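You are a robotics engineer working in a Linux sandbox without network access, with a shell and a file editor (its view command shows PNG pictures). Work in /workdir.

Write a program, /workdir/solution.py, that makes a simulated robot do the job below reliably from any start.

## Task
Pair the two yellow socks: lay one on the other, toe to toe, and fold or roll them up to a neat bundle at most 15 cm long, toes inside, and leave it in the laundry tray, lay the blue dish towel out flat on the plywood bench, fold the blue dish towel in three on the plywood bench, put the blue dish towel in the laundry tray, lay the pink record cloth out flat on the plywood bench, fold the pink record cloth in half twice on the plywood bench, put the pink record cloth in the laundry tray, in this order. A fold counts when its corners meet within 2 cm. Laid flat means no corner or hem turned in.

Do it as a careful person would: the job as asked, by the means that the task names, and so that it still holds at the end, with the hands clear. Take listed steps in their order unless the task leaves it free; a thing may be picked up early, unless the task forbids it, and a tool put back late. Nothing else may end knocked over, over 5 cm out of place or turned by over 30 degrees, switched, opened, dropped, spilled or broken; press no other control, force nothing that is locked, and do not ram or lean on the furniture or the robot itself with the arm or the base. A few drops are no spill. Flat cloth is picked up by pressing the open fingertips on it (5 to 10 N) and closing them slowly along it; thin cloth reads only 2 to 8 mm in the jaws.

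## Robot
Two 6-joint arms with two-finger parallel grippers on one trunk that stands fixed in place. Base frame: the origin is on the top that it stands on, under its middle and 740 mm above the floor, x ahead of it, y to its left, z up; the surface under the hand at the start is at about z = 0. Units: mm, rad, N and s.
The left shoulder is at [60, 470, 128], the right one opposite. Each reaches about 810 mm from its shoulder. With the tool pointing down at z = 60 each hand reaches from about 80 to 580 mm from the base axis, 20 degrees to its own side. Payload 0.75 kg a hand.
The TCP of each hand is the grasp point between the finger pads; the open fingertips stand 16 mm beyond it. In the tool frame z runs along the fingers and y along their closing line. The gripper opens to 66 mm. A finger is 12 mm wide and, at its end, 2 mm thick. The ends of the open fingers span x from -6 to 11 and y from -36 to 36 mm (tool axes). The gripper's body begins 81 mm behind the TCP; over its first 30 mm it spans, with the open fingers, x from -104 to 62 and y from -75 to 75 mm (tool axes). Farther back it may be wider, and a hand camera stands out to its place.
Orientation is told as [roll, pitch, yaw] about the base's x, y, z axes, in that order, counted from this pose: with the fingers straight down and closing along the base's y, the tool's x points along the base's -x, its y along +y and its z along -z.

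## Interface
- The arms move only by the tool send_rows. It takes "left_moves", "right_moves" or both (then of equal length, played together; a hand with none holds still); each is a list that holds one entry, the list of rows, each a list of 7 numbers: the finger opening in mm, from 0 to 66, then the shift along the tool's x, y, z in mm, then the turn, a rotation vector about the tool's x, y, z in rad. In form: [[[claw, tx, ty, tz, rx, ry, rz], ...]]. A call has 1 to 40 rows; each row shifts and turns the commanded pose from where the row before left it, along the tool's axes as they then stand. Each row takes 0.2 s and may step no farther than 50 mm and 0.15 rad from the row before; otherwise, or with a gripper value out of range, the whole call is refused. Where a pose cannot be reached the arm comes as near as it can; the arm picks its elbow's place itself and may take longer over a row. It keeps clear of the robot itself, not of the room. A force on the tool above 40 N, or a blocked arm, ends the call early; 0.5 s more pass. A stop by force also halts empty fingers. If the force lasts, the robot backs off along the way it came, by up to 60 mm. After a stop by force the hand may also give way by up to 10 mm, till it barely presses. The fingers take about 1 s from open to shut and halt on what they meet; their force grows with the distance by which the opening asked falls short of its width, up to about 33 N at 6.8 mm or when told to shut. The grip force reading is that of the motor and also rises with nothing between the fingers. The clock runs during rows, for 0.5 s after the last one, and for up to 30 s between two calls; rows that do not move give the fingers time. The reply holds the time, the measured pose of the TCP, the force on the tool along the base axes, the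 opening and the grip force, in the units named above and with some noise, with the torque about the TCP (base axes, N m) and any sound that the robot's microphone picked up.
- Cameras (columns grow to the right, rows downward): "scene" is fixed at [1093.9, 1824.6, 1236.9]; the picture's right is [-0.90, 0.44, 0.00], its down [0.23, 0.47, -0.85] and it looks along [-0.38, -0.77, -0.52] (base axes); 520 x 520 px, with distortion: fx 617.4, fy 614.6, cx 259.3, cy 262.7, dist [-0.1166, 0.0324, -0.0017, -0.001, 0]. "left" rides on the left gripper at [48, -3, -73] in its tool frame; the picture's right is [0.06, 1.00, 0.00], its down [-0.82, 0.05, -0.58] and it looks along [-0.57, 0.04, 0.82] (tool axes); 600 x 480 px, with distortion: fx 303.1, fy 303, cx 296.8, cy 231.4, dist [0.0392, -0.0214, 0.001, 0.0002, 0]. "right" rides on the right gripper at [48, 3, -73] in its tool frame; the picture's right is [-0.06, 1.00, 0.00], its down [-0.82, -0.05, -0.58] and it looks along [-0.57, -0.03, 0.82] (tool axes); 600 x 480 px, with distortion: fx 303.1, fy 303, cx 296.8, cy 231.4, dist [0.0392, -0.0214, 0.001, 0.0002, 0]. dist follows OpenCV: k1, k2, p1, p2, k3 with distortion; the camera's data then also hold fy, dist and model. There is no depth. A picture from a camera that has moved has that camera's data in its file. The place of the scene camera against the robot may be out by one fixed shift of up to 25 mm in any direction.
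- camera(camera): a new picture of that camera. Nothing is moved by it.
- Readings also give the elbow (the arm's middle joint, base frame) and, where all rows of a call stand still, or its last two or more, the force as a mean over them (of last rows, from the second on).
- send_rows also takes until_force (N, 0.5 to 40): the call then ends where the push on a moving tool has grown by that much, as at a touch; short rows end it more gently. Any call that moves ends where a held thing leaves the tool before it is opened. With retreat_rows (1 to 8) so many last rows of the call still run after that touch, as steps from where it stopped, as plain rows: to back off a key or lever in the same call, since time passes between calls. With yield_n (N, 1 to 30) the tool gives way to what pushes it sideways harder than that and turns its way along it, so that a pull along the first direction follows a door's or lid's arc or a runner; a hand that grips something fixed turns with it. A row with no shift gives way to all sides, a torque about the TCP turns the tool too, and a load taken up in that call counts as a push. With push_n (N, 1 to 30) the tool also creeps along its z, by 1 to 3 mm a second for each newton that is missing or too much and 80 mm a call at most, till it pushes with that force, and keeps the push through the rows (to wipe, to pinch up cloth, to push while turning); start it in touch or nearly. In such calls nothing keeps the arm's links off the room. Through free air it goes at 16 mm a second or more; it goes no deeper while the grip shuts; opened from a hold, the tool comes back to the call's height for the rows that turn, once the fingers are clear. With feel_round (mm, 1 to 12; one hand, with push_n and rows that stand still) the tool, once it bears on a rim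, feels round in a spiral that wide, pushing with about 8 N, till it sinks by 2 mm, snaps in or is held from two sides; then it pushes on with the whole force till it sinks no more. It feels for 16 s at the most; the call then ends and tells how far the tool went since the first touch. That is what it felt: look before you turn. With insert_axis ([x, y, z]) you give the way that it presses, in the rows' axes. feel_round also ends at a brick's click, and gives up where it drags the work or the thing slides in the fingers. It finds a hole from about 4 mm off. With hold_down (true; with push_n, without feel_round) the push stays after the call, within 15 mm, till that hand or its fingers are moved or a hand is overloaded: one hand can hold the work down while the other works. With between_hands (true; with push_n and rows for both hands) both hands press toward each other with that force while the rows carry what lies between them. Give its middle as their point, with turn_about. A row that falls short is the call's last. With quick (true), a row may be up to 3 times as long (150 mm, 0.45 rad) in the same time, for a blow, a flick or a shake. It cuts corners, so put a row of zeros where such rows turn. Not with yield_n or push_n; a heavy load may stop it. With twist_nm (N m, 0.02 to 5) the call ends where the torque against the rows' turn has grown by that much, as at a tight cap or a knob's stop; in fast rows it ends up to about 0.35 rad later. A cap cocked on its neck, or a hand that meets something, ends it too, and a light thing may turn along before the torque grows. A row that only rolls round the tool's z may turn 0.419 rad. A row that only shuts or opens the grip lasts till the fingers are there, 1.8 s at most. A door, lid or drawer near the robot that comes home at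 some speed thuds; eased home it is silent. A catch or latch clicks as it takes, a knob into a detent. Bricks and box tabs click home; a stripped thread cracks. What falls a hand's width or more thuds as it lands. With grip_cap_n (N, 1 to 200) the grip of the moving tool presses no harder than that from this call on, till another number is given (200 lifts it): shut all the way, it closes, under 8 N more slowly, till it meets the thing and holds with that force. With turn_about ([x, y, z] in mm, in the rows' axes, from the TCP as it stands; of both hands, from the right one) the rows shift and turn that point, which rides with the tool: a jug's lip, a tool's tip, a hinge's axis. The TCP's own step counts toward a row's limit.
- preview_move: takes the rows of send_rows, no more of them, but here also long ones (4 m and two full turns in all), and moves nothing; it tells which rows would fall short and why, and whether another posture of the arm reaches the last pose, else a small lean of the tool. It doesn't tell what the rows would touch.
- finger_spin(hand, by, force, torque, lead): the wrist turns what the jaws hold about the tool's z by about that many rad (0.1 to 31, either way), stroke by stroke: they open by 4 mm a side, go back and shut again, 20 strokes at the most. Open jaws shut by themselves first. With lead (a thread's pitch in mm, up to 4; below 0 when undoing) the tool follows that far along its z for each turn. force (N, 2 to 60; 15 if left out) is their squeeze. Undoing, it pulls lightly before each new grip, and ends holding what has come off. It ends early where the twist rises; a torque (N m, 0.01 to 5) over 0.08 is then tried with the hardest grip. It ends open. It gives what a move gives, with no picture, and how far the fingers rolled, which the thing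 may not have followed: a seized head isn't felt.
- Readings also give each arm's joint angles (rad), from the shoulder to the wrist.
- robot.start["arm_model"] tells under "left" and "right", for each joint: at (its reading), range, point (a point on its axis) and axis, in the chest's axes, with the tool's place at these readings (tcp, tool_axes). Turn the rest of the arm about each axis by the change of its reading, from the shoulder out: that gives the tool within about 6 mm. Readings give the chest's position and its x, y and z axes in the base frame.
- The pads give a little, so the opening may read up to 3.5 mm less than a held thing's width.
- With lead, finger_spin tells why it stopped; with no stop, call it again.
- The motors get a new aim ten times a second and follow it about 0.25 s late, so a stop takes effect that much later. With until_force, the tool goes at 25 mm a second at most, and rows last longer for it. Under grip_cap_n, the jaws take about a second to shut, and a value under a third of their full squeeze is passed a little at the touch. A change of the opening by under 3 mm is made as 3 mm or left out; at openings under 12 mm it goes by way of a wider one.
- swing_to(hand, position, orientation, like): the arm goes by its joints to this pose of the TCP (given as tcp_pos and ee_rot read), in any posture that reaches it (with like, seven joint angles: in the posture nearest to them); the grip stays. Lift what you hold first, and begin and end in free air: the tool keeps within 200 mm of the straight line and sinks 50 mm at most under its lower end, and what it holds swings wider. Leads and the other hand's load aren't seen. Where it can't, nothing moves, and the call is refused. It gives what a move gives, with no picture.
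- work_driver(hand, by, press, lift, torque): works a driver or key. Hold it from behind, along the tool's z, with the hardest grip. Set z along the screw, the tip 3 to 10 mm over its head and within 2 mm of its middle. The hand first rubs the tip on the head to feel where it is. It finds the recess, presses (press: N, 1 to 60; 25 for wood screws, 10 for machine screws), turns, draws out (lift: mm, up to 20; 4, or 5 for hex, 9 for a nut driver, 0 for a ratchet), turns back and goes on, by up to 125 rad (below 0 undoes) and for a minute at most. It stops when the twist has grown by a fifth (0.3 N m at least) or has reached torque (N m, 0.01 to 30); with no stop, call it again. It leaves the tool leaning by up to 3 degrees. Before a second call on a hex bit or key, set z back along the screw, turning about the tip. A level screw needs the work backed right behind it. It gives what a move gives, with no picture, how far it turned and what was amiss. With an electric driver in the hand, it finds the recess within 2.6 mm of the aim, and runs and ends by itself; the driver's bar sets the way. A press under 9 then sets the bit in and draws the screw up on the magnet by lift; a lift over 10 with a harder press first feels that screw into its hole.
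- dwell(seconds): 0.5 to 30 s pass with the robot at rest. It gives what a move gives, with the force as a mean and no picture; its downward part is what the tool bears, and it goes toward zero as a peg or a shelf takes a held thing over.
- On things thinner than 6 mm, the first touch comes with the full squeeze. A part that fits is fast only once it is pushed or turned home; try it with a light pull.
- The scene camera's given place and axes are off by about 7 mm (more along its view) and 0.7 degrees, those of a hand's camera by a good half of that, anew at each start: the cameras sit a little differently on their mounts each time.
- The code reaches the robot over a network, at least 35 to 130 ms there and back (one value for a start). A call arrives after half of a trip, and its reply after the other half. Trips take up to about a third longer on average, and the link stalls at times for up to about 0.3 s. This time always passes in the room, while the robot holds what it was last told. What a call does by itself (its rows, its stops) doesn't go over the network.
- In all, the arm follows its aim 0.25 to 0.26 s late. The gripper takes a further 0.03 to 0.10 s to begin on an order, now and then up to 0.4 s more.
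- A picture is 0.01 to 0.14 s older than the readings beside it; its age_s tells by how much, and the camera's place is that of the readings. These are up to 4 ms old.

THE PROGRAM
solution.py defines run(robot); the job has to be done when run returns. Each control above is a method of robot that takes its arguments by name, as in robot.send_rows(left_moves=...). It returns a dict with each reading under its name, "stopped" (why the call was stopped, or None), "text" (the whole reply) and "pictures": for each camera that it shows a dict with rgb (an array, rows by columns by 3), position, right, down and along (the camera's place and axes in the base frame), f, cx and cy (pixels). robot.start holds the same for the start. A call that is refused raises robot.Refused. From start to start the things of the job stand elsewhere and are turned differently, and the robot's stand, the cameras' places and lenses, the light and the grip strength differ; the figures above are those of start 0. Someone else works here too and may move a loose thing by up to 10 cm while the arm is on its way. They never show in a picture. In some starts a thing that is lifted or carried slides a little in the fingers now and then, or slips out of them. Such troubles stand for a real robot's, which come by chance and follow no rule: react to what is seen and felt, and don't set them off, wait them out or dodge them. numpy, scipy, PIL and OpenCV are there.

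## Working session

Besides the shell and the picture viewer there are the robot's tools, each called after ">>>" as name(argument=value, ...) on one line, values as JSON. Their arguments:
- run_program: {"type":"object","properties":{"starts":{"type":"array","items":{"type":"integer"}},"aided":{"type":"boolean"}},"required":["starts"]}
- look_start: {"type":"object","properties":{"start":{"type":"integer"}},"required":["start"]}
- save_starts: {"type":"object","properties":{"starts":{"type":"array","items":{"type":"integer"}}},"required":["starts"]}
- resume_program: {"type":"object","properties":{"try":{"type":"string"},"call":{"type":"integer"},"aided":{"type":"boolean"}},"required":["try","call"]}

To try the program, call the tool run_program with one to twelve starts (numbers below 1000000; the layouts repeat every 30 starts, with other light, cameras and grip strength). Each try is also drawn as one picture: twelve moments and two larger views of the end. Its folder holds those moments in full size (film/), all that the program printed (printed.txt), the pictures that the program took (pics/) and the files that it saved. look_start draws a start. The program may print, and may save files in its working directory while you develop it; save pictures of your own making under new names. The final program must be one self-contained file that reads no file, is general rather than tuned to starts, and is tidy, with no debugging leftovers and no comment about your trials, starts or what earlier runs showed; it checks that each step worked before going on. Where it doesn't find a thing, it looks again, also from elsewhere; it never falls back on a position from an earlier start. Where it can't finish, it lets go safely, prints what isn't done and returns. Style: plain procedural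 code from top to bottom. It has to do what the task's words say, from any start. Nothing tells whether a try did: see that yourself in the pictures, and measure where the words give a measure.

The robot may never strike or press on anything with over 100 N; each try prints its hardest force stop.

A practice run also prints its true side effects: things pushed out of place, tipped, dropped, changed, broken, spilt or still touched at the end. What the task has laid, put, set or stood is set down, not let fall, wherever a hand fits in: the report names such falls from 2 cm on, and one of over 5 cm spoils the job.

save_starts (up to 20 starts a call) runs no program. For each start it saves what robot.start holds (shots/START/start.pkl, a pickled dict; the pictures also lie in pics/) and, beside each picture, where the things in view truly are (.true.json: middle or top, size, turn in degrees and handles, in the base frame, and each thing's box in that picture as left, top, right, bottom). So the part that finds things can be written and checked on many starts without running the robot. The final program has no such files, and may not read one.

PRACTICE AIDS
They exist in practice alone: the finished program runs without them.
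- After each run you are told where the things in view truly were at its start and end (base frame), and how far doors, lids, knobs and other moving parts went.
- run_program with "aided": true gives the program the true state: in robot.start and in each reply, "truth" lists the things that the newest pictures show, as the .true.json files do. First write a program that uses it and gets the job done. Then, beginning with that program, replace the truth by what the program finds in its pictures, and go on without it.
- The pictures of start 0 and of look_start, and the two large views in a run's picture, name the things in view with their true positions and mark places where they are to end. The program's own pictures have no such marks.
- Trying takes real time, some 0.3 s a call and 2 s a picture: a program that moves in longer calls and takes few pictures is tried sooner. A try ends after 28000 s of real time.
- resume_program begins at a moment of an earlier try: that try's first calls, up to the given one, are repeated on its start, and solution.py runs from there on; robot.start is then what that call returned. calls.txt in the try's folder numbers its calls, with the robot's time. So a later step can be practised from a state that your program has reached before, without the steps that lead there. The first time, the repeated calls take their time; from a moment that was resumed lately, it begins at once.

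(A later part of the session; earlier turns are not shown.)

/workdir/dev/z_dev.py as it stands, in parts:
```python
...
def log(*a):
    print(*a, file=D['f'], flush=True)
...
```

```bash
cd /workdir; for s in 1 4 7; do echo "=== $s"; grep -E "RES|Trace|Error" runs/017_start$s/log.txt | grep -v "RES down" | cut -c1-210 | head -70; done
```

```text
=== 1
RES tray (array([492., 442.]), np.float64(0.0)) 0.8 [484.0, 447.0, 18.0] 89.0
RES 1 {'peek': 0, 'look': 1, 'lax': 1, 'carry': 'end', 'corner': 52, 'short': 40, 'over': 10}
RES pinch 60 {'left': 'err=[0. 3.] z=2 F=8.4 -> 3.8/31.3 off=[-1.  3.] lean=[ 0. -0.]'}
RES pinch 60 {'left': 'err=[ 1. -1.] z=4 F=20.1 -> 6.7/16.7 off=[0. 6.] lean=[ 0. -0.]'}
RES flatten 0 share 0.25 view 4 t 50.2 [[313, -353, 1], [290, -291, 1], [306, -155, 1], [298, -281, 20]] open 0.26 top 53.0
RES trail right (array([ 286.85, -193.  ]), array([ 0.52, -0.86])) [ 442.77 -197.03]
RES pinch 58 {'right': 'err=[-0. -3.] z=2 F=15.0 -> 2.3/12.0 off=[-1. -4.] lean=[0. 0.]'}
RES unreachable {'left': array([577., 532., 115.,   0.,   0.,   0.]), 'right': array([220.99,  33.44, 354.28,  -1.24,   0.  ,   0.  ])} {'right': array([190.  , 140.  , 354.28,  -2.08,   0.  ,   0.  ])}
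RES flatten 1 share 0.37 view 8 t 89.9 [[211, -188, 1], [318, -226, 1], [474, -204, 1], [364, -233, 25]] open 0.35 top 51.0
RES trail right (array([ 253.31, -186.52]), array([1.  , 0.04])) [ 442.77 -197.03]
RES pinch 58 {'right': 'err=[ 3. -0.] z=1 F=10.0 -> 2.3/4.3 off=[ 0. -4.] lean=[0. 0.]'}
RES flatten 2 share 0.56 view 12 t 123.2 [[453, -211, 4], [369, -39, 1], [211, 55, 10], [247, -80, 1]] open 0.56 top 24.0
RES hold 8.0 None
RES trail right (array([242.4 ,  26.04]), array([ 0.76, -0.65])) [ 442.77 -197.03]
RES pinch 58 {'right': 'err=[ 1. -5.] z=0 F=12.4 -> 1.7/5.8 off=[ 1. -5.] lean=[0. 0.]'}
RES flatten 3 share 0.47 view 15 t 159.9 [[164, -13, 10], [406, 2, 1], [424, -214, 6], [282, -19, 3]] open 0.47 top 18.0
RES hold 3.4 ({'left': (array([199.86, -19.52]), array([ 1.  , -0.07])), 'right': (array([395.66, -34.48]), array([ 0.07, -1.  ]))}, -1.4945658733279235, np.float64(224.2444190224229), True)
RES pinch 52 {'left': 'err=[2. 4.] z=0 F=11.1 -> 1.7/13.9 off=[-1.  4.] lean=[-0. -0.]', 'right': 'err=[ 2. -3.] z=1 F=12.6 -> 2.0/18.9 off=[-0.  1.] lean=[-0.18 -0.01]'}
RES flatten 4 share 0.48 view 18 t 191.5 [[399, 196, 10], [433, -48, 1], [206, -51, 17], [394, 79, 2]] open 0.47 top 40.0
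RES hold 3.6 ({'left': (array([249.24, -11.28]), array([0.02, 1.  ])), 'right': (array([418.88, -15.14]), array([0.02, 1.  ]))}, -1.5480500446354633, np.float64(225.43666251748738), True)
RES pinch 52 {'left': 'err=[ 0. -0.] z=3 F=7.3 -> 1.7/11.7 off=[-1.  5.] lean=[ 0.42 -0.01]', 'right': 'err=[ 1. -0.] z=2 F=9.2 -> 2.0/18.5 off=[-1. -4.] lean=[ 0.03 -0.  ]'}
RES flatten 5 share 0.60 view 22 t 225.1 [[207, -52, 1], [437, -40, 15], [405, 190, 2], [259, 137, 1]] open 0.59 top 35.0
RES hold 4.9 ({'left': (array([226.71, -15.48]), array([-0.03,  1.  ])), 'right': (array([424.74,  -9.27]), array([-0.03,  1.  ]))}, -1.6021477689628263, np.float64(225.6049413606509), True)
RES pinch 52 {'left': 'err=[0. 2.] z=1 F=9.6 -> 2.0/25.0 off=[1. 3.] lean=[0.27 0.01]', 'right': 'err=[ 2. -0.] z=1 F=7.4 -> 2.0/30.8 off=[-1. -3.] lean=[0.09 0.  ]'}
RES flatten 6 share 1.02 view 26 t 256.5 [[440, 189, 1], [461, -57, 1], [204, -91, 4], [184, 169, 1]] open 0.98 top 13.0
RES flat? [[261.0, 261.0], [263.0, 259.0]] 10.6 []
RES fold [[445.0, 192.0], [462.0, -66.0], [185.0, 169.0], [203.0, -93.0]]
RES pinch 52 {'left': 'err=[-2.  0.] z=4 F=8.8 -> 1.7/31.0 off=[-2.  2.] lean=[ 0.02 -0.18]', 'right': 'err=[-2. -3.] z=2 F=10.7 -> 1.7/22.5 off=[-2. -3.] lean=[-0.02  0.18]'}
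RES size [133.05 269.33] fill 0.98 sides [[132.0, 129.0], [262.0, 269.0]] off [[47, 10], [48, 18], [-1, 1], [-1, 0]] view 30 t 285.1 [[226, 178, 3], [255, -74, 3], [206, -91, 2], [178, 168, 1]] open 0.52 top 12
RES fold [[179.0, 168.0], [307.0, 186.0], [207.0, -92.0], [338.0, -81.0]]
RES pinch 52 {'left': 'err=[1. 1.] z=2 F=9.8 -> 2.3/12.1 off=[-0.  3.] lean=[0. 0.]'}
RES unstroked sides [[150.0, 132.0], [186.0, 146.0]] off [[46, 3], [42, 16], [-6, 0], [-3, -58]] view 34 t 311.2 [[260, -79, 16], [256, -66, 3], [208, -82, 3], [168, 41, 1]] open 0.32 top 38.0
Traceback (most recent call last):
SystemError: time cap
RES crashed SystemError: time cap
=== 4
RES tray (array([386., 454.]), np.float64(0.0)) 0.72 [386.0, 456.0, 18.0] 91.0
RES 4 {'peek': 0, 'look': 1, 'lax': 1, 'carry': 'end', 'corner': 52, 'short': 40, 'over': 10}
RES pinch 60 {'left': 'err=[4. 1.] z=5 F=10.2 -> 4.0/9.4 off=[-1.  5.] lean=[ 0.52 -0.46]'}
RES pinch 60 {'left': 'err=[-1.  3.] z=3 F=14.1 -> 7.2/15.1 off=[-1.  6.] lean=[ 0. -0.]'}
RES flatten 0 share 0.31 view 3 t 64.3 [[418, -360, 1], [374, -311, 1], [328, -147, 1], [316, -234, 29]] open 0.32 top 41.0
RES trail right (array([ 311.56, -186.65]), array([-0.3 , -0.95])) [ 442.77 -197.03]
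RES pinch 58 {'right': 'err=[ 1. -2.] z=3 F=14.3 -> 2.0/5.5 off=[-2. -3.] lean=[ 0. -0.]'}
RES flatten 1 share 0.67 view 7 t 98.0 [[200, 34, 1], [361, -65, 1], [458, -231, 1], [439, -51, 1]] open 0.64 top 23.0
RES hold 4.3 ({'left': (array([401.27, -66.52]), array([-0.99, -0.14])), 'right': (array([ 423.06, -219.97]), array([-0.99, -0.14]))}, -0.14104751573815788, np.float64(233.82358753147446), False)
RES pinch 52 {'left': 'err=[0. 2.] z=2 F=7.8 -> 1.6/21.9 off=[-1.  8.] lean=[ 0.07 -0.49]', 'right': 'err=[-2. -1.] z=5 F=8.0 -> 2.0/20.1 off=[-3. -3.] lean=[-0.07  0.49]'}
RES flatten 2 share 0.89 view 11 t 140.2 [[270, 225, 1], [269, -39, 1], [494, -37, 1], [521, 161, 1]] open 0.85 top 23.0
RES flat? [[210.0, 263.0], [279.0, 222.0]] 48.6 [[302.0, -10.0], [445.0, -4.0], [487.0, 144.0], [315.0, 93.0], [299.0, 202.0]]
RES flatten 3 share 0.89 view 14 t 188.0 [[266, 219, 1], [271, -43, 1], [496, -41, 1], [524, 158, 1]] open 0.86 top 23.0
RES flat? [[204.0, 271.0], [277.0, 225.0]] 54.8 [[305.0, -14.0], [441.0, -7.0], [489.0, 143.0], [312.0, 89.0], [295.0, 193.0]]
RES hold 0.0 ({'left': (array([296.96, 204.65]), array([ 0.97, -0.22])), 'right': (array([301.71, -27.85]), array([ 1.  , -0.01]))}, -0.020393264493852925, 224.0, True)
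RES pinch 52 {'left': 'err=[1. 1.] z=1 F=14.7 -> 0.0/0.1 off=[-1.  2.] lean=[-0.04 -0.17]', 'right': 'err=[ 2. -1.] z=3 F=13.4 -> 2.0/18.9 off=[-3. -2.] lean=[0.   0.18]'}
RES flatten 4 share 0.89 view 18 t 209.3 [[268, 215, 1], [272, -42, 5], [496, -43, 1], [522, 162, 1]] open 0.86 top 23.0
RES flat? [[205.0, 265.0], [277.0, 229.0]] 54.4 [[304.0, -15.0], [441.0, -11.0], [487.0, 144.0], [314.0, 88.0], [296.0, 194.0]]
RES flatten 5 share 0.90 view 20 t 253.1 [[266, 216, 1], [272, -44, 4], [495, -42, 1], [522, 165, 1]] open 0.87 top 23.0
RES flat? [[208.0, 266.0], [277.0, 228.0]] 51.0 [[301.0, -16.0], [442.0, -9.0], [487.0, 146.0], [312.0, 87.0], [294.0, 193.0]]
RES hold 0.0 ({'left': (array([298.42, 202.37]), array([ 0.98, -0.21])), 'right': (array([298.96, -30.  ]), array([1., 0.]))}, -0.0023229852377171234, 224.0, True)
RES pinch 52 {'left': 'err=[1. 2.] z=1 F=9.7 -> 1.6/19.4 off=[-3.  2.] lean=[-0.04 -0.17]', 'right': 'err=[1. 1.] z=3 F=9.3 -> 2.0/13.0 off=[-6. -1.] lean=[-0.    0.18]'}
RES flatten 6 share 0.90 view 24 t 284.4 [[397, 190, 19], [398, -62, 8], [197, -77, 11], [196, 183, 11]] open 0.86 top 19.0
RES flat? [[221.0, 229.0], [264.0, 267.0]] 37.8 [[229.0, -41.0], [382.0, -37.0], [244.0, 58.0], [375.0, 128.0]]
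RES flatten 7 share 0.94 view 27 t 323.5 [[457, 188, 2], [394, -52, 6], [198, -75, 9], [196, 184, 11]] open 0.89 top 19.0
RES flat? [[217.0, 260.0], [267.0, 260.0]] 42.4 [[231.0, -43.0], [379.0, -26.0], [244.0, 59.0]]
RES hold 0.0 ({'left': (array([230.99, 174.92]), array([1.  , 0.02])), 'right': (array([230.91, -57.99]), array([1.  , 0.07]))}, 0.0003739888664280322, 224.0, True)
Traceback (most recent call last):
SystemError: time cap
RES crashed SystemError: time cap
=== 7
RES tray (array([496., 442.]), np.float64(5.0)) 0.63 [501.0, 439.0, 18.0] 95.0
RES 7 {'peek': 0, 'look': 1, 'lax': 1, 'carry': 'end', 'corner': 52, 'short': 40, 'over': 10}
RES pinch 60 {'left': 'err=[-0.  1.] z=4 F=10.7 -> 3.9/32.9 off=[-1. -2.] lean=[ 0.04 -0.04]'}
RES pinch 60 {'left': 'err=[ 1. -0.] z=6 F=13.9 -> 8.2/21.4 off=[-1.  3.] lean=[ 0. -0.]'}
RES flatten 0 share 0.30 view 3 t 55.8 [[409, -364, 1], [386, -307, 1], [420, -170, 1], [344, -284, 41]] open 0.31 top 50.0
RES trail right (array([ 380.3 , -191.29]), array([-0.81, -0.58])) [ 442.77 -197.03]
RES pinch 58 {'right': 'err=[-1. -4.] z=1 F=10.2 -> 1.7/33.6 off=[-2. -5.] lean=[-0.  0.]'}
RES flatten 1 share 0.44 view 6 t 85.7 [[247, 32, 5], [264, -72, 1], [455, -231, 12], [350, -74, 1]] open 0.44 top 27.0
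RES hold 4.3 ({'left': (array([352.95,  -2.33]), array([-0.96, -0.29])), 'right': (array([ 413.71, -199.37]), array([-0.96, -0.29]))}, -0.2991010687880964, np.float64(224.00124670499923), True)
RES pinch 52 {'left': 'err=[-1.  1.] z=4 F=8.4 -> 2.0/22.5 off=[0. 5.] lean=[ 0.07 -0.22]', 'right': 'err=[ 1. -2.] z=1 F=11.7 -> 2.4/17.6 off=[-1. -2.] lean=[-0.07  0.22]'}
RES flatten 2 share 0.66 view 10 t 119.2 [[339, 230, 4], [243, -11, 1], [486, -68, 2], [345, 131, 1]] open 0.64 top 28.0
RES hold 1.4 ({'left': (array([366.14, 205.23]), array([ 0.93, -0.36])), 'right': (array([283.64,  -6.84]), array([ 0.93, -0.36]))}, 0.37102805933692284, np.float64(224.00059441830416), True)
RES pinch 52 {'left': 'err=[-1. -0.] z=3 F=13.6 -> 1.9/19.0 off=[-5.  0.] lean=[-0.07 -0.17]', 'right': 'err=[ 3. -2.] z=1 F=16.2 -> 2.0/24.8 off=[-2. -5.] lean=[0.07 0.17]'}
RES flatten 3 share 1.01 view 14 t 152.5 [[441, 189, 1], [471, -60, 11], [219, -99, 1], [196, 154, 1]] open 0.96 top 11.0
RES flat? [[261.0, 256.0], [265.0, 260.0]] 12.5 [[439.0, -37.0]]
RES flatten 4 share 1.01 view 17 t 165.9 [[441, 189, 1], [475, -61, 8], [219, -99, 1], [196, 154, 1]] open 0.96 top 11.0
RES flat? [[262.0, 256.0], [263.0, 263.0]] 11.2 []
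RES fold [[447.0, 194.0], [477.0, -67.0], [194.0, 159.0], [218.0, -103.0]]
RES pinch 52 {'left': 'err=[-2.  0.] z=3 F=9.1 -> 2.0/23.0 off=[-4.  1.] lean=[ 0.02 -0.18]', 'right': 'err=[ 1. -1.] z=2 F=11.9 -> 1.9/5.7 off=[-3. -3.] lean=[-0.02  0.18]'}
RES size [132.39 269.69] fill 0.98 sides [[130.0, 130.0], [259.0, 270.0]] off [[-2, -2], [-1, 8], [1, -1], [-1, -4]] view 21 t 193.9 [[195, 153, 7], [221, -94, 6], [223, -103, 1], [196, 151, 1]] open 0.51 top 1
RES fold [[197.0, 155.0], [324.0, 180.0], [222.0, -102.0], [351.0, -89.0]]
RES pinch 52 {'left': 'err=[-2. -0.] z=2 F=11.4 -> 2.0/18.8 off=[-2.  5.] lean=[0. 0.]'}
RES unstroked sides [[128.0, 136.0], [142.0, 123.0]] off [[1, -4], [-4, 9], [-1, 1], [65, -28]] view 25 t 214.7 [[228, -104, 16], [223, -91, 3], [226, -99, 1], [268, 12, 12]] open 0.27 top 37.0
RES size [139.48 149.49] fill 0.88 sides [[127.0, 137.0], [146.0, 125.0]] off [[-3, -2], [-5, 11], [-2, 4], [65, -28]] view 28 t 235.8 [[226, -103, 11], [224, -90, 1], [227, -97, 1], [265, 15, 10]] open 0.27 to
RES tray (array([500., 440.]), np.float64(6.0)) 0.74 [501.0, 439.0, 18.0] 95.0
RES pinch 56 {'left': 'err=[1. 1.] z=3 F=10.4 -> 1.5/32.7 off=[-1.  6.] lean=[0. 0.]'}
RES tray (array([500., 440.]), np.float64(6.0)) 0.62 [501.0, 439.0, 18.0] 95.0
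RES size [155.21 182.16] fill 0.74 sides [[160.0, 153.0], [221.0, 112.0]] off [[8, -19], [-61, -48], [-19, 45], [-22, 70]] view 35 t 269.1 [[592, 224, 1], [671, 256, 1], [565, 288, 5], [562, 313, 7]] open 0.29 
RES flatten 0 share 0.31 view 35 t 269.1 [[592, 224, 1], [671, 256, 1], [565, 288, 5], [562, 313, 7]] open 0.29 top 65.0
RES trail left (array([570.69, 390.96]), array([ 0.82, -0.57])) [ 219.  -148.6]
RES pinch 58 {'left': 'err=[1. 0.] z=6 F=10.1 -> 2.4/7.1 off=[-5.  2.] lean=[0. 0.]'}
RES flatten 1 share 0.52 view 39 t 305.4 [[356, 43, 1], [243, 52, 1], [339, -122, 1], [306, -187, 1]] open 0.51 top 33.0
RES hold 2.8 ({'left': (array([335.85,  34.1 ]), array([-0.96,  0.29])), 'right': (array([ 277.44, -162.33]), array([-0.96,  0.29]))}, 0.28900866111021095, np.float64(224.93853148868266), True)
RES pinch 52 {'left': 'err=[2. 1.] z=4 F=8.9 -> 1.9/33.5 off=[-2.  6.] lean=[-0.07 -0.22]', 'right': 'err=[ 2. -1.] z=3 F=12.8 -> 0.0/2.6 off=[-1. -5.] lean=[0.07 0.22]'}
RES flatten 2 share 0.51 view 43 t 323.1 [[354, 50, 1], [242, 52, 1], [340, -120, 1], [311, -186, 1]] open 0.49 top 30.0
RES hold 2.5 ({'left': (array([277.33,  62.02]), array([ 0.99, -0.14])), 'right': (array([ 246.28, -163.5 ]), array([ 0.99, -0.14]))}, 0.13684652918738704, np.float64(224.00080241209633), True)
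Traceback (most recent call last):
SystemError: time cap
RES crashed SystemError: time cap
```

```bash
cd /workdir; for s in 2 8; do tail -4 runs/017_start$s/log.txt | cut -c1-150; ls runs/017_start$s; tail -2 runs/017_start$s/calls.txt; done; for d in 016_start2 015_start0 014_start0 017_start{0,1,3,4,5,6,7,11,13,20}; do echo $d $(grep -o "t=[0-9.]* real=[0-9]*" runs/$d/log.txt | sed -n '1p;$p' | tr '\n' ' '); done
```

```text
RES pinch 58 {'left': 'err=[ 2. -1.] z=4 F=11.2 -> 3.8/10.7 off=[1. 1.] lean=[0.19 0.03]', 'right': 'err=[ 1. -2.] z=5 F=7.2 -> 3.2/8.6 off=[ 1. -3.] 
[58] rows=12 t=56.7 real=395  | l [372.  99.  14.] [ 0.47 -0.01  0.02] lag[  1.   2. -11.] Fz=-2.4 op=3.8/11.4 | r [ 374. -180.   16.] [-0.22 -0.01 -0
[59] rows=1 t=58.0 real=406  | l [365.  99.  11.] [ 0.48 -0.01  0.02] lag[  1.   3. -11.] Fz=-1.9 op=3.8/11.3 | r [ 365. -180.   13.] [-0.21 -0.01 -0.
RES down {'left': array([1., 1., 3.]), 'right': array([-0., -1.,  5.])}
calls.txt
film
film.png
log.txt
pics
printed.txt
solution.py
v001_survey.pkl
v002_find.pkl
v003_look.pkl
v004_look.pkl
v005_look.pkl
v006_look.pkl
v007_look.pkl
v008_look.pkl
v009_look.pkl
v010_find.pkl
v011_look.pkl
v012_look.pkl
v013_find.pkl
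v014_look.pkl
v015_look.pkl
58 56.7 s send_rows
59 58.0 s send_rows
[25] rows=1 t=21.1 real=117  | r [ 356. -318.   72.] [-0.    0.    0.02] lag[-2. -1.  4.] Fz=1.8 op=60.1/0.0
[26] rows=5 t=22.7 real=127  | r [ 360. -316.    3.] [0.   0.01 0.02] lag[2. 1. 7.] Fz=9.9 op=59.8/0.0
[27] rows=13 t=25.9 real=171  | r [ 353. -345.   27.] [ 0.   -0.02  0.01] lag[-5.  1. -7.] Fz=-5.0 op=3.1/10.0
RES pinch 60 {'right': 'err=[2. 1.] z=3 F=9.9 -> 3.1/10.0 off=[-5.  2.] lean=[ 0. -0.]'}
calls.txt
film
film.png
log.txt
pics
printed.txt
solution.py
v001_survey.pkl
v002_find.pkl
v003_look.pkl
27 25.9 s send_rows
28 28.5 s send_rows
016_start2 t=65.7 real=240 t=128.8 real=517
015_start0 t=153.9 real=4 t=249.5 real=320
014_start0 t=153.9 real=669 t=254.8 real=1006
017_start0 t=1.2 real=4 t=331.4 real=1902
017_start1 t=1.2 real=4 t=331.8 real=2238
017_start3 t=2.4 real=8 t=331.1 real=1973
017_start4 t=1.2 real=5 t=331.0 real=2074
017_start5 t=1.2 real=4 t=250.3 real=1754
017_start6 t=1.2 real=4 t=333.2 real=1964
017_start7 t=1.2 real=4 t=332.9 real=2109
017_start11 t=1.4 real=5 t=170.4 real=1274
017_start13 t=1.2 real=4 t=330.7 real=2174
017_start20 t=1.2 real=4 t=331.2 real=2255
```

```bash
cd /workdir; python3 dev/mos.py pink 2.0 box=130,-150,560,300 017_start1:26,30,34,-1 017_start7:17,21,25,28 017_start4:11,14,24,27
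```

```text
(no output)
```

View /workdir/pics/v.png

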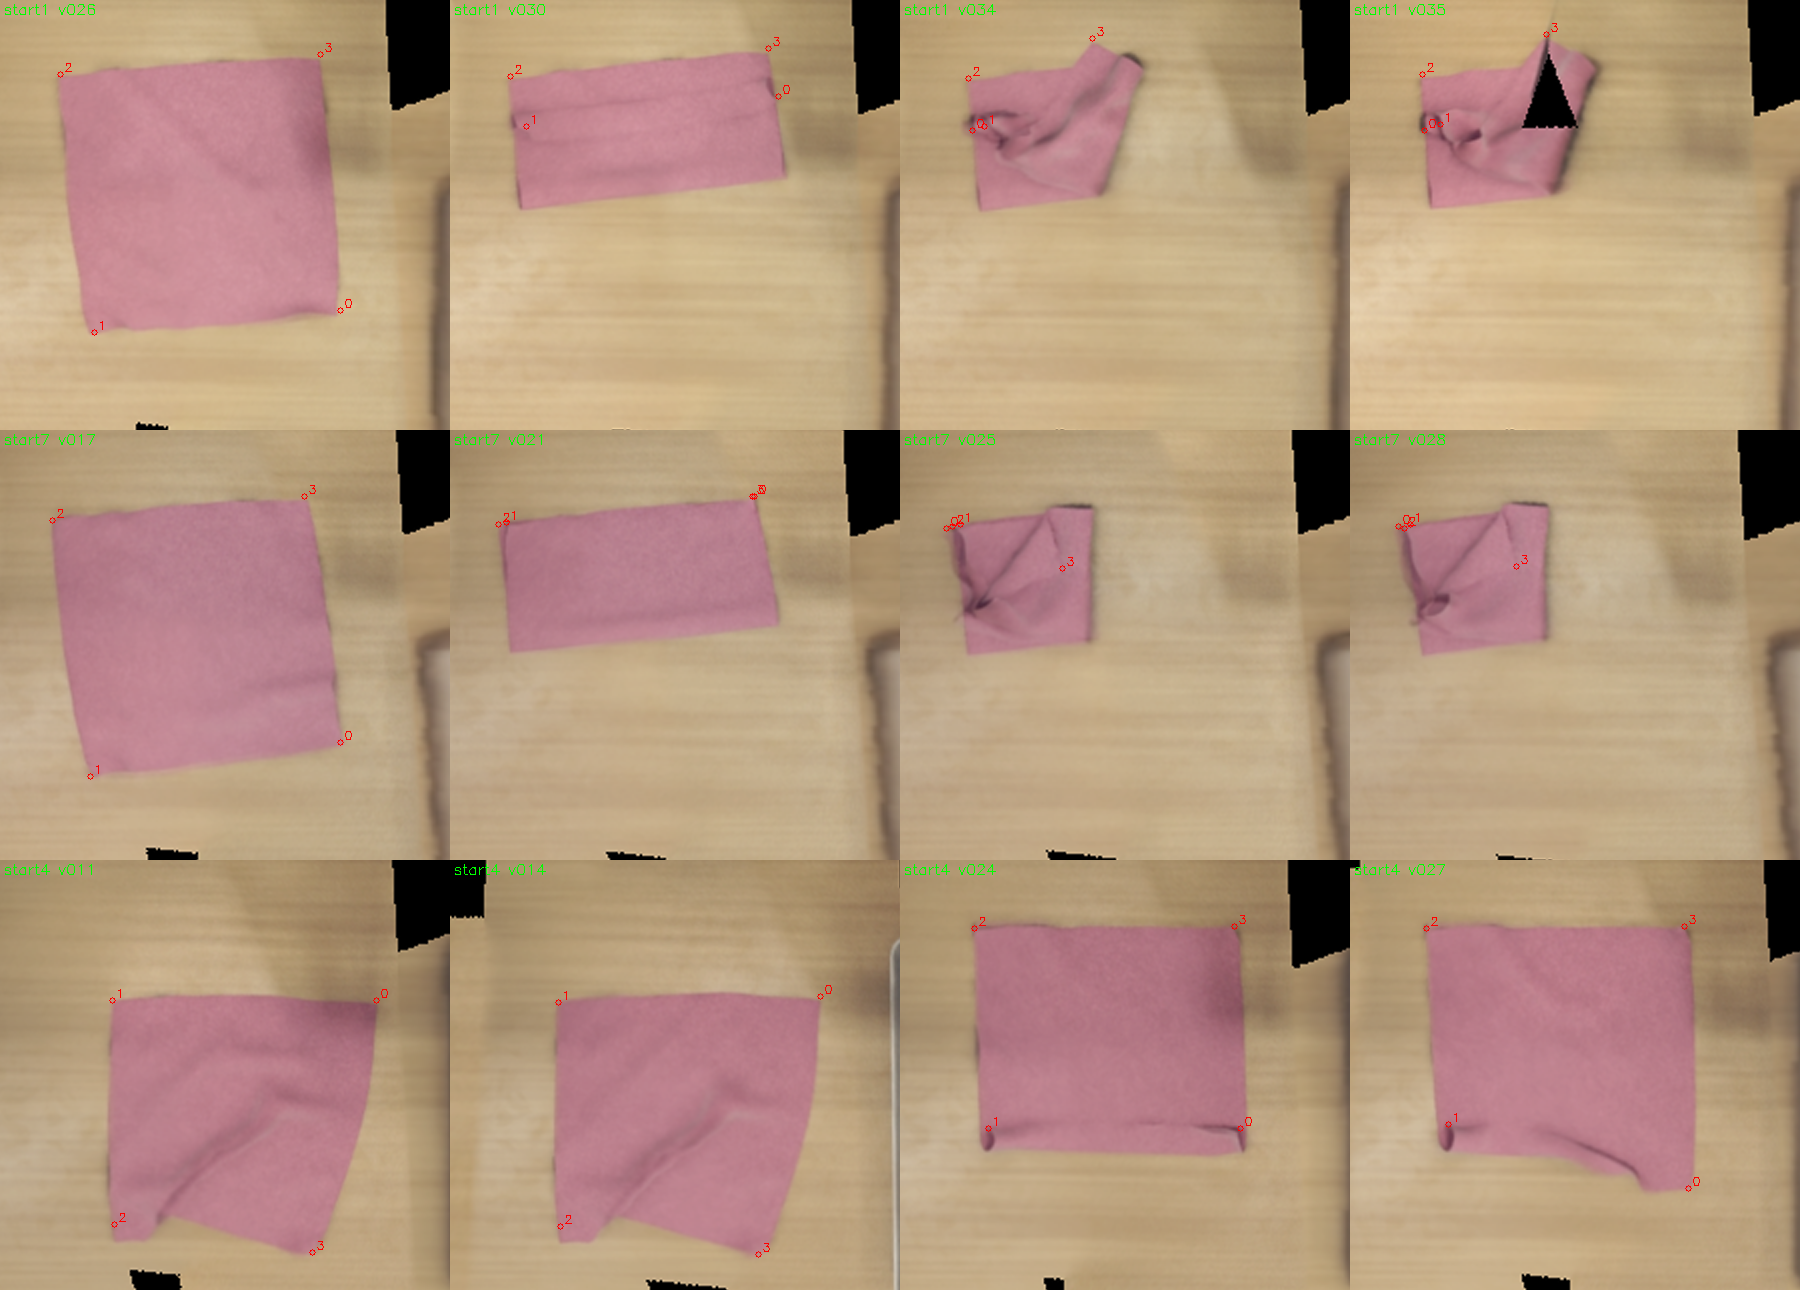

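```bash
cd /workdir; cat dev/x3.py | cut -c1-220; cat dev/x5.py | cut -c1-220; grep -n "def \|TUNE" dev/x4.py | cut -c1-200
```

```text
def tip_pose(h, tip, d, inset, turn):
    return stance(h, tip + inset * d, angle_of(d) + 1.57 + turn)
def trail(h, top, run_=290, drop=235):
    s = SIDE[h]; yaw = -s * 0.9
    go({h: raised(S['aim'][h], top - 120), 'speed': 350}, {h: pose((280, -s * 70), top, yaw), 'speed': 300}, {'rows': 2}, {h: pose((280, s * (run_ - 70)), top - drop, yaw)})
    g = other(h)
    move({g: pose((285, -s * 140), 230, s * 1.0), 'grip': {g: 66}, 'speed': 500}, {'rows': 1}); keep('trail', [snap(g)])
def park(h): move({h: pose((300, SIDE[h] * 400), 300, 0), 'grip': {h: 66}, 'speed': 500})
def get_tip(g, name, V, pick):
    for n in range(3):
        C = corners(name); i = pick(C); d = unit(xy(truth(name)['centre']) - C[i, :2])
        op, inset, turn, how = V
        ok = pinch({g: tip_pose(g, C[i, :2], d, inset + 8 * n, turn)}, op, how, pics=True)
        C2 = corners(name); log('RES tip', i, V, ok, C[i], '->', C2[i], 'hand', where(g)[:3].round(0))
        if ok[g]: return i
        release([g]); snap(g)
    raise GiveUp('tip')
def lay(w, direction, L, yaws, near, far):
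    a, b = (near, far) if direction > 0 else (far, near)
    a -= direction * 20
    P = lambda x, z: {h: pose((x, Y0 + SIDE[h] * w), z, yaws[h]) for h in HANDS}
    go(P((S['aim']['left'][0] + a) / 2, L * 0.8), P(a, L + 15), {'rows': 2})
    S['robot'].camera(camera='scene'); snap('left')
    log('RES held', [(where(h)[:3].round(0), S['last'][h + '_contact_force'], state(h)) for h in HANDS])
    go(P(a + direction * 40, L - 15), P(b - direction * 60, 45), {**{h: stance(h, (b, Y0 + SIDE[h] * w), yaws[h], 2) for h in HANDS}, 'speed': 120})
Y0 = 40
def cloth(name, k, V):
    blue = name == 'blue'
    park('left')
    p = xy(truth(name)['centre']) + (vec(-20, 60) if k % 2 else 0)
    pinch({'right': stance('right', p, bearing('right', p))}, 50, V[3], top=60)
    trail('right', 430 if blue else 380, 320, 290); tlog(name)
    a = get_tip('left', name, V, lambda C: np.argmax(C[:, 1] - C[:, 2]))
    go({'left': pose((280, 120), 300, -0.9)}); move({'grip': dict(right=60)}); park('right')
    trail('left', 500 if blue else 460); tlog(name)
    c = get_tip('right', name, V, lambda C: np.argmin(C[:, 1] + C[:, 2]))
    P = lambda x, w, z: {h: pose((x, Y0 + SIDE[h] * w), z, -SIDE[h] * 0.9) for h in HANDS}
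    go(P(250, 140, 280))
    for w in range(170 if blue else 140, 280, 10):
        go(P(250, w, 280)); gap = where('left')[1] - where('right')[1]
        log('RES stretch', 2 * w, round(gap), [S['last'][h + '_contact_force'][1] for h in HANDS], [state(h) for h in HANDS])
        if 2 * w - gap > 22: break
    w = gap / 2; snap('left'); snap('right'); S['robot'].camera(camera='scene'); tlog(name)
    go(P(190, w, 260), P(230, w, 200), P(440, w, 40)); release(['right'])
    move({'right': pose((290, -60), 260, 0.9), 'grip': dict(right=66), 'speed': 500}, {'rows': 1}); keep('diag', [snap('right')]); tlog(name)
    C = corners(name); size = sorted(norm(C[i] - C[a]) for i in range(4))
    b = get_tip('right', name, V, lambda C: np.argsort([norm(C[i] - C[a]) for i in range(4)])[1])
    W, L = (280, 400) if blue else (size[1] + 5, size[2] + 5); log('RES size', size)
    yaws = dict(left=-0.4, right=0.4)
    lay(W / 2 - V[1] * 0.7 - 3, -1, L, yaws, 170 + 15, 170 + L); release(HANDS)
    overview('laid', name)
    for it in range(3):
        V = VS[(k + it + 1) % len(VS)]; op, inset, turn, how = V
        C = corners(name)[:, :2]; direction = 1 if it % 2 == 0 else -1
        ids = sorted(np.argsort(-direction * C[:, 0])[:2], key=lambda i: -C[i, 1])
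        e = unit(C[ids[1]] - C[ids[0]]); n = -across(e) * direction
        D_ = dict(left=unit(n + e), right=unit(n - e))
        T = {h: tip_pose(h, C[i], D_[h], inset, turn) for h, i in zip(HANDS, ids)}
        ok = pinch(T, op, how, pics=True); log('RES two', V, ok); tlog(name)
        if all(ok.values()):
            lay(W / 2 - inset * 0.7, direction, L, {h: T[h][3] for h in HANDS}, 170 + 15, 170 + L - 15)
        else: move({h: raised(T[h], 3) for h in HANDS})
        release(HANDS, op); overview('laid', name)
def socks(k, V):
    park('right')
    def sock(i): return sorted(D['truth']['yellow sock'], key=lambda t: norm(xy(t['centre']) - FLAT))[i]
    FLAT = xy(max(D['truth']['yellow sock'], key=lambda t: t['lies_open'])['centre'])
    def ends(t): C = np.array(t['own_corners']); return np.array([C[0], C[2:].mean(0)]), C[1], vec(*t['neck'])
    # the flat sock first: both ends, stretch, lay it near
    E, heel, neck = ends(sock(0)); op, inset, turn, how = V
    ids = np.argsort(-E[:, 1])
    T = {h: tip_pose(h, E[i, :2], unit(neck[:2] - E[i, :2]), inset + 5, turn) for h, i in zip(HANDS, ids)}
    ok = pinch(T, op, how, pics=True); tlog('sock')
    side = np.sign(heel[0] - E[:, 0].mean()); X = 420
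    go({h: raised(T[h], 150) for h in HANDS}); S['robot'].camera(camera='scene'); snap('left'); tlog('sock')
    shift = vec(X - E[:, 0].mean(), 30 - E[:, 1].mean())
    F = {h: stance(h, T[h][:2] + shift, T[h][3]) for h in HANDS}
    go({h: raised(F[h], 130) + [side * 70, 0, 0, 0, 0, 0] for h in HANDS}, {h: raised(F[h], 40) + [side * 30, 0, 0, 0, 0, 0] for h in HANDS}, {**{h: raised(F[h], 3) for h in HANDS}, 'speed': 100})
    release(HANDS, op); overview('moved', 'sock'); FLAT = vec(X, 30)
    park('right')
    E2, _, _ = ends(sock(1)); p = xy(sock(1)['centre']) if k % 2 else E2[k // 2 % 2, :2] + 20 * unit(xy(sock(1)['centre']) - E2[k // 2 % 2, :2])
    pinch({'left': stance('left', p, bearing('left', p))}, 50, how, top=40)
    go({'left': raised(S['aim']['left'], 300)}, {'left': pose((220, -70), 420, -0.9)}, {'rows': 2}); S['robot'].camera(camera='scene'); tlog('sock')
    go({'left': pose((220, 250), 60, -0.9)}, {'left': pose((220, 270), 5, -0.9)}); release(['left']); overview('trailed', 'sock')
    for it in range(2):
        h = HANDS[1 - it]; s = SIDE[h]; park(other(h))
        E2, _, nk = ends(sock(1)); i = np.argmax(s * E2[:, 1])
        pinch({h: tip_pose(h, E2[i, :2], unit(nk[:2] - E2[i, :2]), inset + 5, turn)}, op, how)
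        go({h: pose((220, 30), 330, S['aim'][h][3])}, {h: pose((220, 30 - s * 150), 410, S['aim'][h][3])}, {'rows': 2}); S['robot'].camera(camera='scene'); tlog('sock')
        go({h: pose((220, 30 + s * 170), 60, S['aim'][h][3])}, {h: pose((220, 30 + s * 200), 4, S['aim'][h][3])}); release([h], op); overview('trailed', 'sock')
    # fold the flat one
    E, heel, neck = ends(sock(0)); h = HANDS[int(E[0, 1] < E[1, 1])]; park(other(h))
    d = unit(neck[:2] - E[0, :2]); leg = unit(E[1, :2] - neck[:2]); foot = norm(neck[:2] - E[0, :2])
    T = tip_pose(h, E[0, :2], d, inset + 5, turn); pinch({h: T}, op, how)
    goal = neck[:2] + leg * (foot - inset - 25); F = stance(h, goal, T[3] + wrap(angle_of(leg) - angle_of(d)))
    arc = [{h: raised(T + (F - T) * (1 - np.cos(a)) / 2, 12 + 0.75 * foot * np.sin(a))} for a in np.linspace(0, np.pi, 7)[1:]]
    go(*arc); release([h], op); overview('folded', 'sock')
VS = [(50, 25, 0, 0), (50, 25, 1.57, 1), (36, 18, 0, 2), (36, 18, 1.57, 3), (66, 22, 1.57, 0), (50, 12, 0, 1)]
def main(robot):
    s = setup(robot); k = s // 3
    if s % 3 == 0: cloth('blue', k, VS[k])
    if s % 3 == 1: cloth('pink', k, VS[k])
    if s % 3 == 2: socks(k, VS[k])
def clear_socks():
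    for t in list(D['truth']['yellow sock']):
        p = (xy(t['neck']) + xy(t['own_corners'][1])) / 2 if t['lies_open'] > 0.9 else xy(t['centre']); dump('left', p, in_tray(85, 90))
def main(robot):
    s, pics = setup(robot); k = s // 3 % 4; D['cap'] = 340
    TUNE.update([dict(), dict(wipe=25, bench=1), dict(sweep=0, open=50, heel=70), dict(wipe=30, tilt=0.4, bench=1)][k]); log('RES', s, TUNE)
    if s % 3 != 1: push_aside(find('pink', pics, 12.0)[0])
    if s % 3 == 2: return pair_socks(pics)
    clear_socks()
    if s % 3 == 0:
        shape = flatten(TOWEL, find('blue', pics, 8.0)[0])
        shape = folded(TOWEL, vec(-1, 0), 2 / 3, shape=shape); shape = folded(TOWEL, vec(1, 0), 0.99, shape=shape)
        find_tray(tray_pictures()); put_in_tray(shape, -80, True)
        judge('in tray', find('blue', look_at(in_tray(-80, 0)), 9.0)[0])
    else:
        shape = flatten(RECORD_CLOTH, find('pink', pics, 8.0)[0])
        shape = folded(RECORD_CLOTH, vec(-1, 0), 1, shape=shape); shape = folded(RECORD_CLOTH, vec(0, -1), 1, ['left'], shape)
        find_tray(tray_pictures()); put_in_tray(shape, 80, k % 2)
        judge('in tray', find('pink', look_at(in_tray(80, -80)), 9.0)[0])
3:def nearest(shapes, p): return min(shapes, key=lambda s: np.linalg.norm(s['line'] - p, axis=1).min())
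4:def tip_of(shape, away):
8:def take_tip(h, colour, tip, d, V, hem=0):
21:def hem_pose(h, at, e, n, V):
24:def take_corners(colour, want, V):
36:def both(x, half, z, lean=0.2, tilt=0): return {h: pose((x, Y0 + SIDE[h] * half), z, -SIDE[h] * np.pi / 2, (tilt, -SIDE[h] * lean)) for h in HANDS}
37:def lay(direction, W, L, V, wipe):
46:def end_corners(shape, direction):
50:def fold(colour, direction, share, V, wipe, tilt):
61:def cloth(colour, k, pics):
101:def socks(k, pics):
103:    def sock(i): return sorted(D['truth']['yellow sock'], key=lambda t: -t['centre'][0])[i]
104:    def ends(t): C = np.array(t['own_corners'])[:, :2]; return np.array([C[0], C[2:].mean(0)]), C[1], xy(t['neck'])
105:    def end_pose(h, p, neck, toe): d = unit(neck - p); return stance(h, p + (depth + 10 * toe - op / 2) * d, angle_of(d) + 1.57)
106:    def transfer(t, E2, z):
146:def main(robot):
147:    s, pics = setup(robot); k = s // 3 % 4; TUNE['tight'] = k
148:    if k == 3: TUNE['close'] = dict(grip_cap_n=30)
```

```bash
cd /workdir; for s in 0 3 6; do python3 - <<P
import re
v=re.findall(r'flatten \d+ share \S+ view (\d+)',open('runs/017_start$s/log.txt').read()); print('017_start$s:'+','.join(v[1:]))
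P
done > /tmp/sel; cat /tmp/sel; python3 dev/mos.py blue 0.95 box=110,-380,660,270 $(cat /tmp/sel)
```

```text
017_start0:16,20,24,27,32,36,41,45
017_start3:15,19,22,25,29,34
017_start6:16,20,24,27,30,33,36
```

View /workdir/pics/v.png

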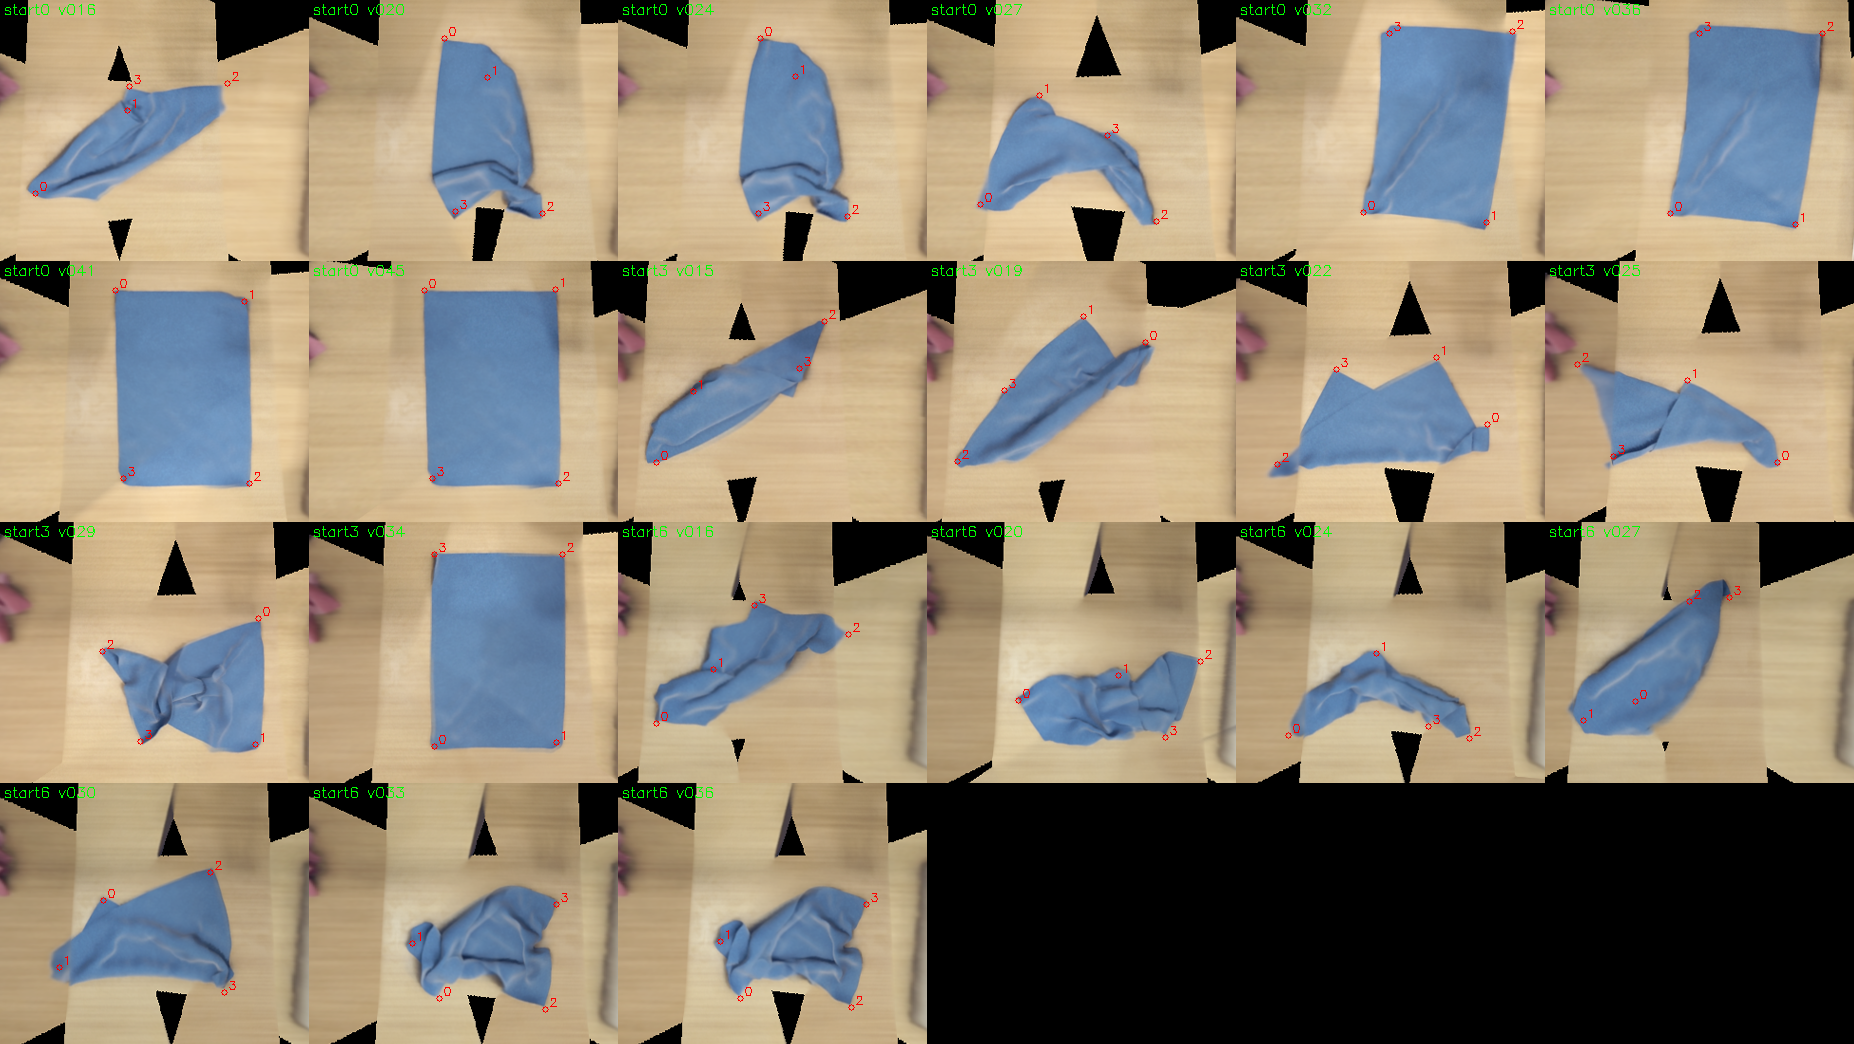

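```bash
cd /workdir; grep -l "RES stretch" runs/*/log.txt | head; grep -h "RES stretch\|RES size" $(grep -l "RES stretch" runs/*/log.txt | head -6) | cut -c1-150 | head -70; sed -n 24,100p dev/x4.py | cut -c1-240
```

```text
runs/009_start0/log.txt
runs/009_start3/log.txt
RES stretch 340 337 [-6.2, 7.8] ['0.8/32.7', '0.8/32.3']
RES stretch 360 356 [-7.7, 9.3] ['0.8/33.4', '0.6/32.4']
RES stretch 380 375 [-7.1, 9.5] ['0.8/32.7', '0.6/32.6']
RES stretch 400 391 [-9.0, 11.1] ['0.8/33.1', '0.8/33.2']
RES stretch 420 404 [-11.8, 13.6] ['1.0/33.0', '1.0/33.4']
RES stretch 440 416 [-16.4, 17.2] ['1.0/33.1', '1.2/33.3']
RES size [0.0, 128.37834708392222, 264.3369062389889, 329.12155809062403]
RES stretch 340 336 [-5.9, 7.6] ['2.5/14.7', '2.1/28.0']
RES stretch 360 355 [-5.6, 7.9] ['2.5/15.4', '2.1/27.4']
RES stretch 380 371 [-7.5, 9.3] ['2.5/14.8', '2.1/27.9']
RES stretch 400 385 [-10.9, 11.9] ['2.7/15.2', '2.1/27.8']
RES stretch 420 396 [-14.8, 17.0] ['2.5/28.8', '2.1/27.8']
RES size [0.0, 218.62525014279572, 339.98382314457257, 443.0632009093059]
def take_corners(colour, want, V):
    """want: hand -> (place, along the hem, inward)"""
    pics = look({h: raised(hem_pose(h, *w, V), 170) for h, w in want.items()}); T = {}
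    for pic in pics:
        h = pic['hand']; at, e, n = want[h]
        cs = [c for s in patches([pic], colour) for c in corners_of(s) if norm(c['at'] - at) < 40]
        if cs:
            c = min(cs, key=lambda c: norm(c['at'] - at)); e2 = max(c['hems'], key=lambda v: v @ e)
            log('    refine', h, (c['at'] - at).round(0), round(c['flaw'], 1)); at = c['at']
            if e2 @ e > 0.9: e = e2; n = across(e) * np.sign(across(e) @ n)
        T[h] = hem_pose(h, at, e, n, V)
    return pinch(T, V[0])
def both(x, half, z, lean=0.2, tilt=0): return {h: pose((x, Y0 + SIDE[h] * half), z, -SIDE[h] * np.pi / 2, (tilt, -SIDE[h] * lean)) for h in HANDS}
def lay(direction, W, L, V, wipe):
    stub = V[1]; a, b = (150, 170 + L - stub) if direction > 0 else (185 + L, 165 + stub)
    carry({**both(np.clip(np.mean([S['aim'][h][0] for h in HANDS]), 260, 450), W / 2 - 50, L - 60), 'speed': 300})
    gap = tauten(W + 10); log('RES gap', gap); w = gap / 2 + 3
    carry(both(a, w, L + 5), {'rows': 2}); S['robot'].camera(camera='scene'); note('held', 'blue' if L > 350 else 'pink')
    n = L - stub
    carry(both(a + direction * 0.25 * n, w, 0.93 * n), both(a + direction * 0.6 * n, w, 0.62 * n), both(b - direction * 35, w, 55), both(b - direction * 10, w, 25))
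    set_down(both(b, w, 0)); log('RES put', [where(h)[:3].round(0) for h in HANDS])
    let_go(HANDS, {h: vec(direction * wipe, 0) for h in HANDS} if wipe else None)
def end_corners(shape, direction):
    line = shape['line']; P = {h: line[np.argmax(direction * line[:, 0] + SIDE[h] * line[:, 1])] for h in HANDS}
    e = unit(P['right'] - P['left']); n = -across(e) * direction
    return {h: (P[h], SIDE[h] * e, n) for h in HANDS}
def fold(colour, direction, share, V, wipe, tilt):
    sh = patches(overview(), colour)[0]; note('before fold', colour)
    want, far = end_corners(sh, -direction), end_corners(sh, direction)
    if not take_corners(colour, want, V): log('RES fold pinch failed'); let_go(HANDS); return
    A = {h: S['aim'][h] for h in HANDS}; goal = {h: want[h][0] + share * (far[h][0] - want[h][0]) for h in HANDS}
    B = {h: pose(goal[h] + V[2] * want[h][1] - (V[1] - 8) * want[h][2], 25, A[h][3], A[h][4:] - tilt * want[h][2]) for h in HANDS}
    F = norm(B['left'][:2] - A['left'][:2]) / 2
    carry(*[{**{h: raised(A[h] + (B[h] - A[h]) * (1 - np.cos(a)) / 2, 25 + 0.6 * F * np.sin(a)) for h in HANDS}, 'speed': 180} for a in np.linspace(0, np.pi, 7)[1:]])
    set_down(B, 12); log('RES fold goal', [goal[h].round(0) for h in HANDS], 'hand', [where(h)[:3].round(0) for h in HANDS], V, wipe, tilt)
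    let_go(HANDS, {h: wipe * want[h][2] for h in HANDS} if wipe else None)
    overview(); note('folded', colour)
def cloth(colour, k, pics):
    blue = colour == 'blue'; W, L = (270, 390) if blue else (290, 290); diag = np.hypot(W, L); V = VS[k % len(VS)]
    for t in list(D['truth']['yellow sock']): 
        p = xy(t['neck'] if t['lies_open'] > 0.9 else t['centre']); dump('left', p, (440, 450))
    if blue:
        sh = patches(pics, 'pink')[0]; p = sh['centre'] - vec(0, 30); shift = sh['line'][:, 1].max() + 310
        travel({'right': stance('right', p, 0, 110)}); pinch({'right': stance('right', p, 0)}, 60, 50)
        carry({'right': pose(p - vec(max(p[0] - 320, 0), shift), 25, 0)}); let_go(['right'], opening=60)
    sh = patches(pics, colour)[0]; tip, d = tip_of(sh, sh['centre'] - vec(0, 60))
    a = vec(170, 130) if blue else vec(200, 130); b = vec(560, -310) if blue else vec(420, -350); n = diag - 30
    for it in range(4):
        take_tip('right', colour, tip, d, (56, 38, 0)); travel({'left': rest('left')})
        yaw = angle_of(b - a) + np.pi / 2; P = lambda s, z: {'right': pose(a + s * unit(b - a), z, yaw)}
        ok = carry({'right': pose(S['aim']['right'][:2] * 0.5 + vec(170, -40), n - 40, yaw), 'speed': 300}, {**P(0, n + 25), 'speed': 300}, {'rows': 2}, P(0.3 * n, 0.93 * n), P(0.8 * n, 0.58 * n), P(norm(b - a), 30))
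        sh = patches(overview(['left'], (330, 40)), colour)[0]; tip, d = tip_of(sh, b); length = norm(tip - where('right')[:2])
        note(f'trail {ok} length {length:.0f} tip {tip.round(0)} hand {where("right")[:2].round(0)}', colour)
        if ok and length > diag - 85: break
        let_go(['right'])
    take_tip('left', colour, tip, d, (56, 38, 0), 0 if blue else 65)
    carry(both(280, length / 2 - 70, 270, 0.6)); gap = tauten(diag + 20); w = gap / 2 + 2; log('RES diagonal', gap)
    h0 = 235 if blue else 220
    carry(both(150, w, h0, 0.6), {'rows': 2}); S['robot'].camera(camera='scene'); note('diag held', colour)
    carry(both(220, w, 0.9 * h0, 0.6), both(350, w, 0.5 * h0, 0.5), both(470, w, 25, 0.4)); let_go(['left'])
    sh = patches(overview(['left'], (330, 0)), colour)[0]; A = where('right')[:2]; note('diag laid', colour)
    cs = corners_of(sh); log('RES cands', [(c['at'].round(0), round(norm(c['at'] - A)), round(c['flaw'], 1)) for c in cs], A.round(0))
    c = min(cs, key=lambda c: abs(norm(c['at'] - A) - W + 25) / 25 + c['flaw'] + (c['at'][0] - 250) / 80)
    e = max(c['hems'], key=lambda v: v @ (A - c['at'])); nn = across(e) * np.sign(across(e) @ c['inward'])
    for it in range(3):
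        if take_corners(colour, {'left': (c['at'], e, nn)}, V if it == 0 else (60, 45, 18)): break
        let_go(['left'])
    lay(-1, W, L, V, 35)
    direction = 1
    for it in range(3):
        sh = patches(overview(), colour)[0]; note(f'laid area {sh["area"]}', colour)
        if it and truth(colour)['lies_open'] > 0.96 and it > 1: break
        V = VS[(k + it + 1) % len(VS)]
        if take_corners(colour, end_corners(sh, direction), V): lay(direction, W, L, V, 35 * ((k + it) % 2)); direction = -direction
        else: set_down({h: S['aim'][h] for h in HANDS}); let_go(HANDS)
    fold(colour, -1, 2 / 3 if blue else 1, VS[k % len(VS)], 35 * (k % 2), 0.4 * (k // 2 % 2))
    if blue: fold(colour, 1, 1, VS[(k + 1) % len(VS)], 35 * (1 - k % 2), 0.4 * (k // 2 % 2))
```

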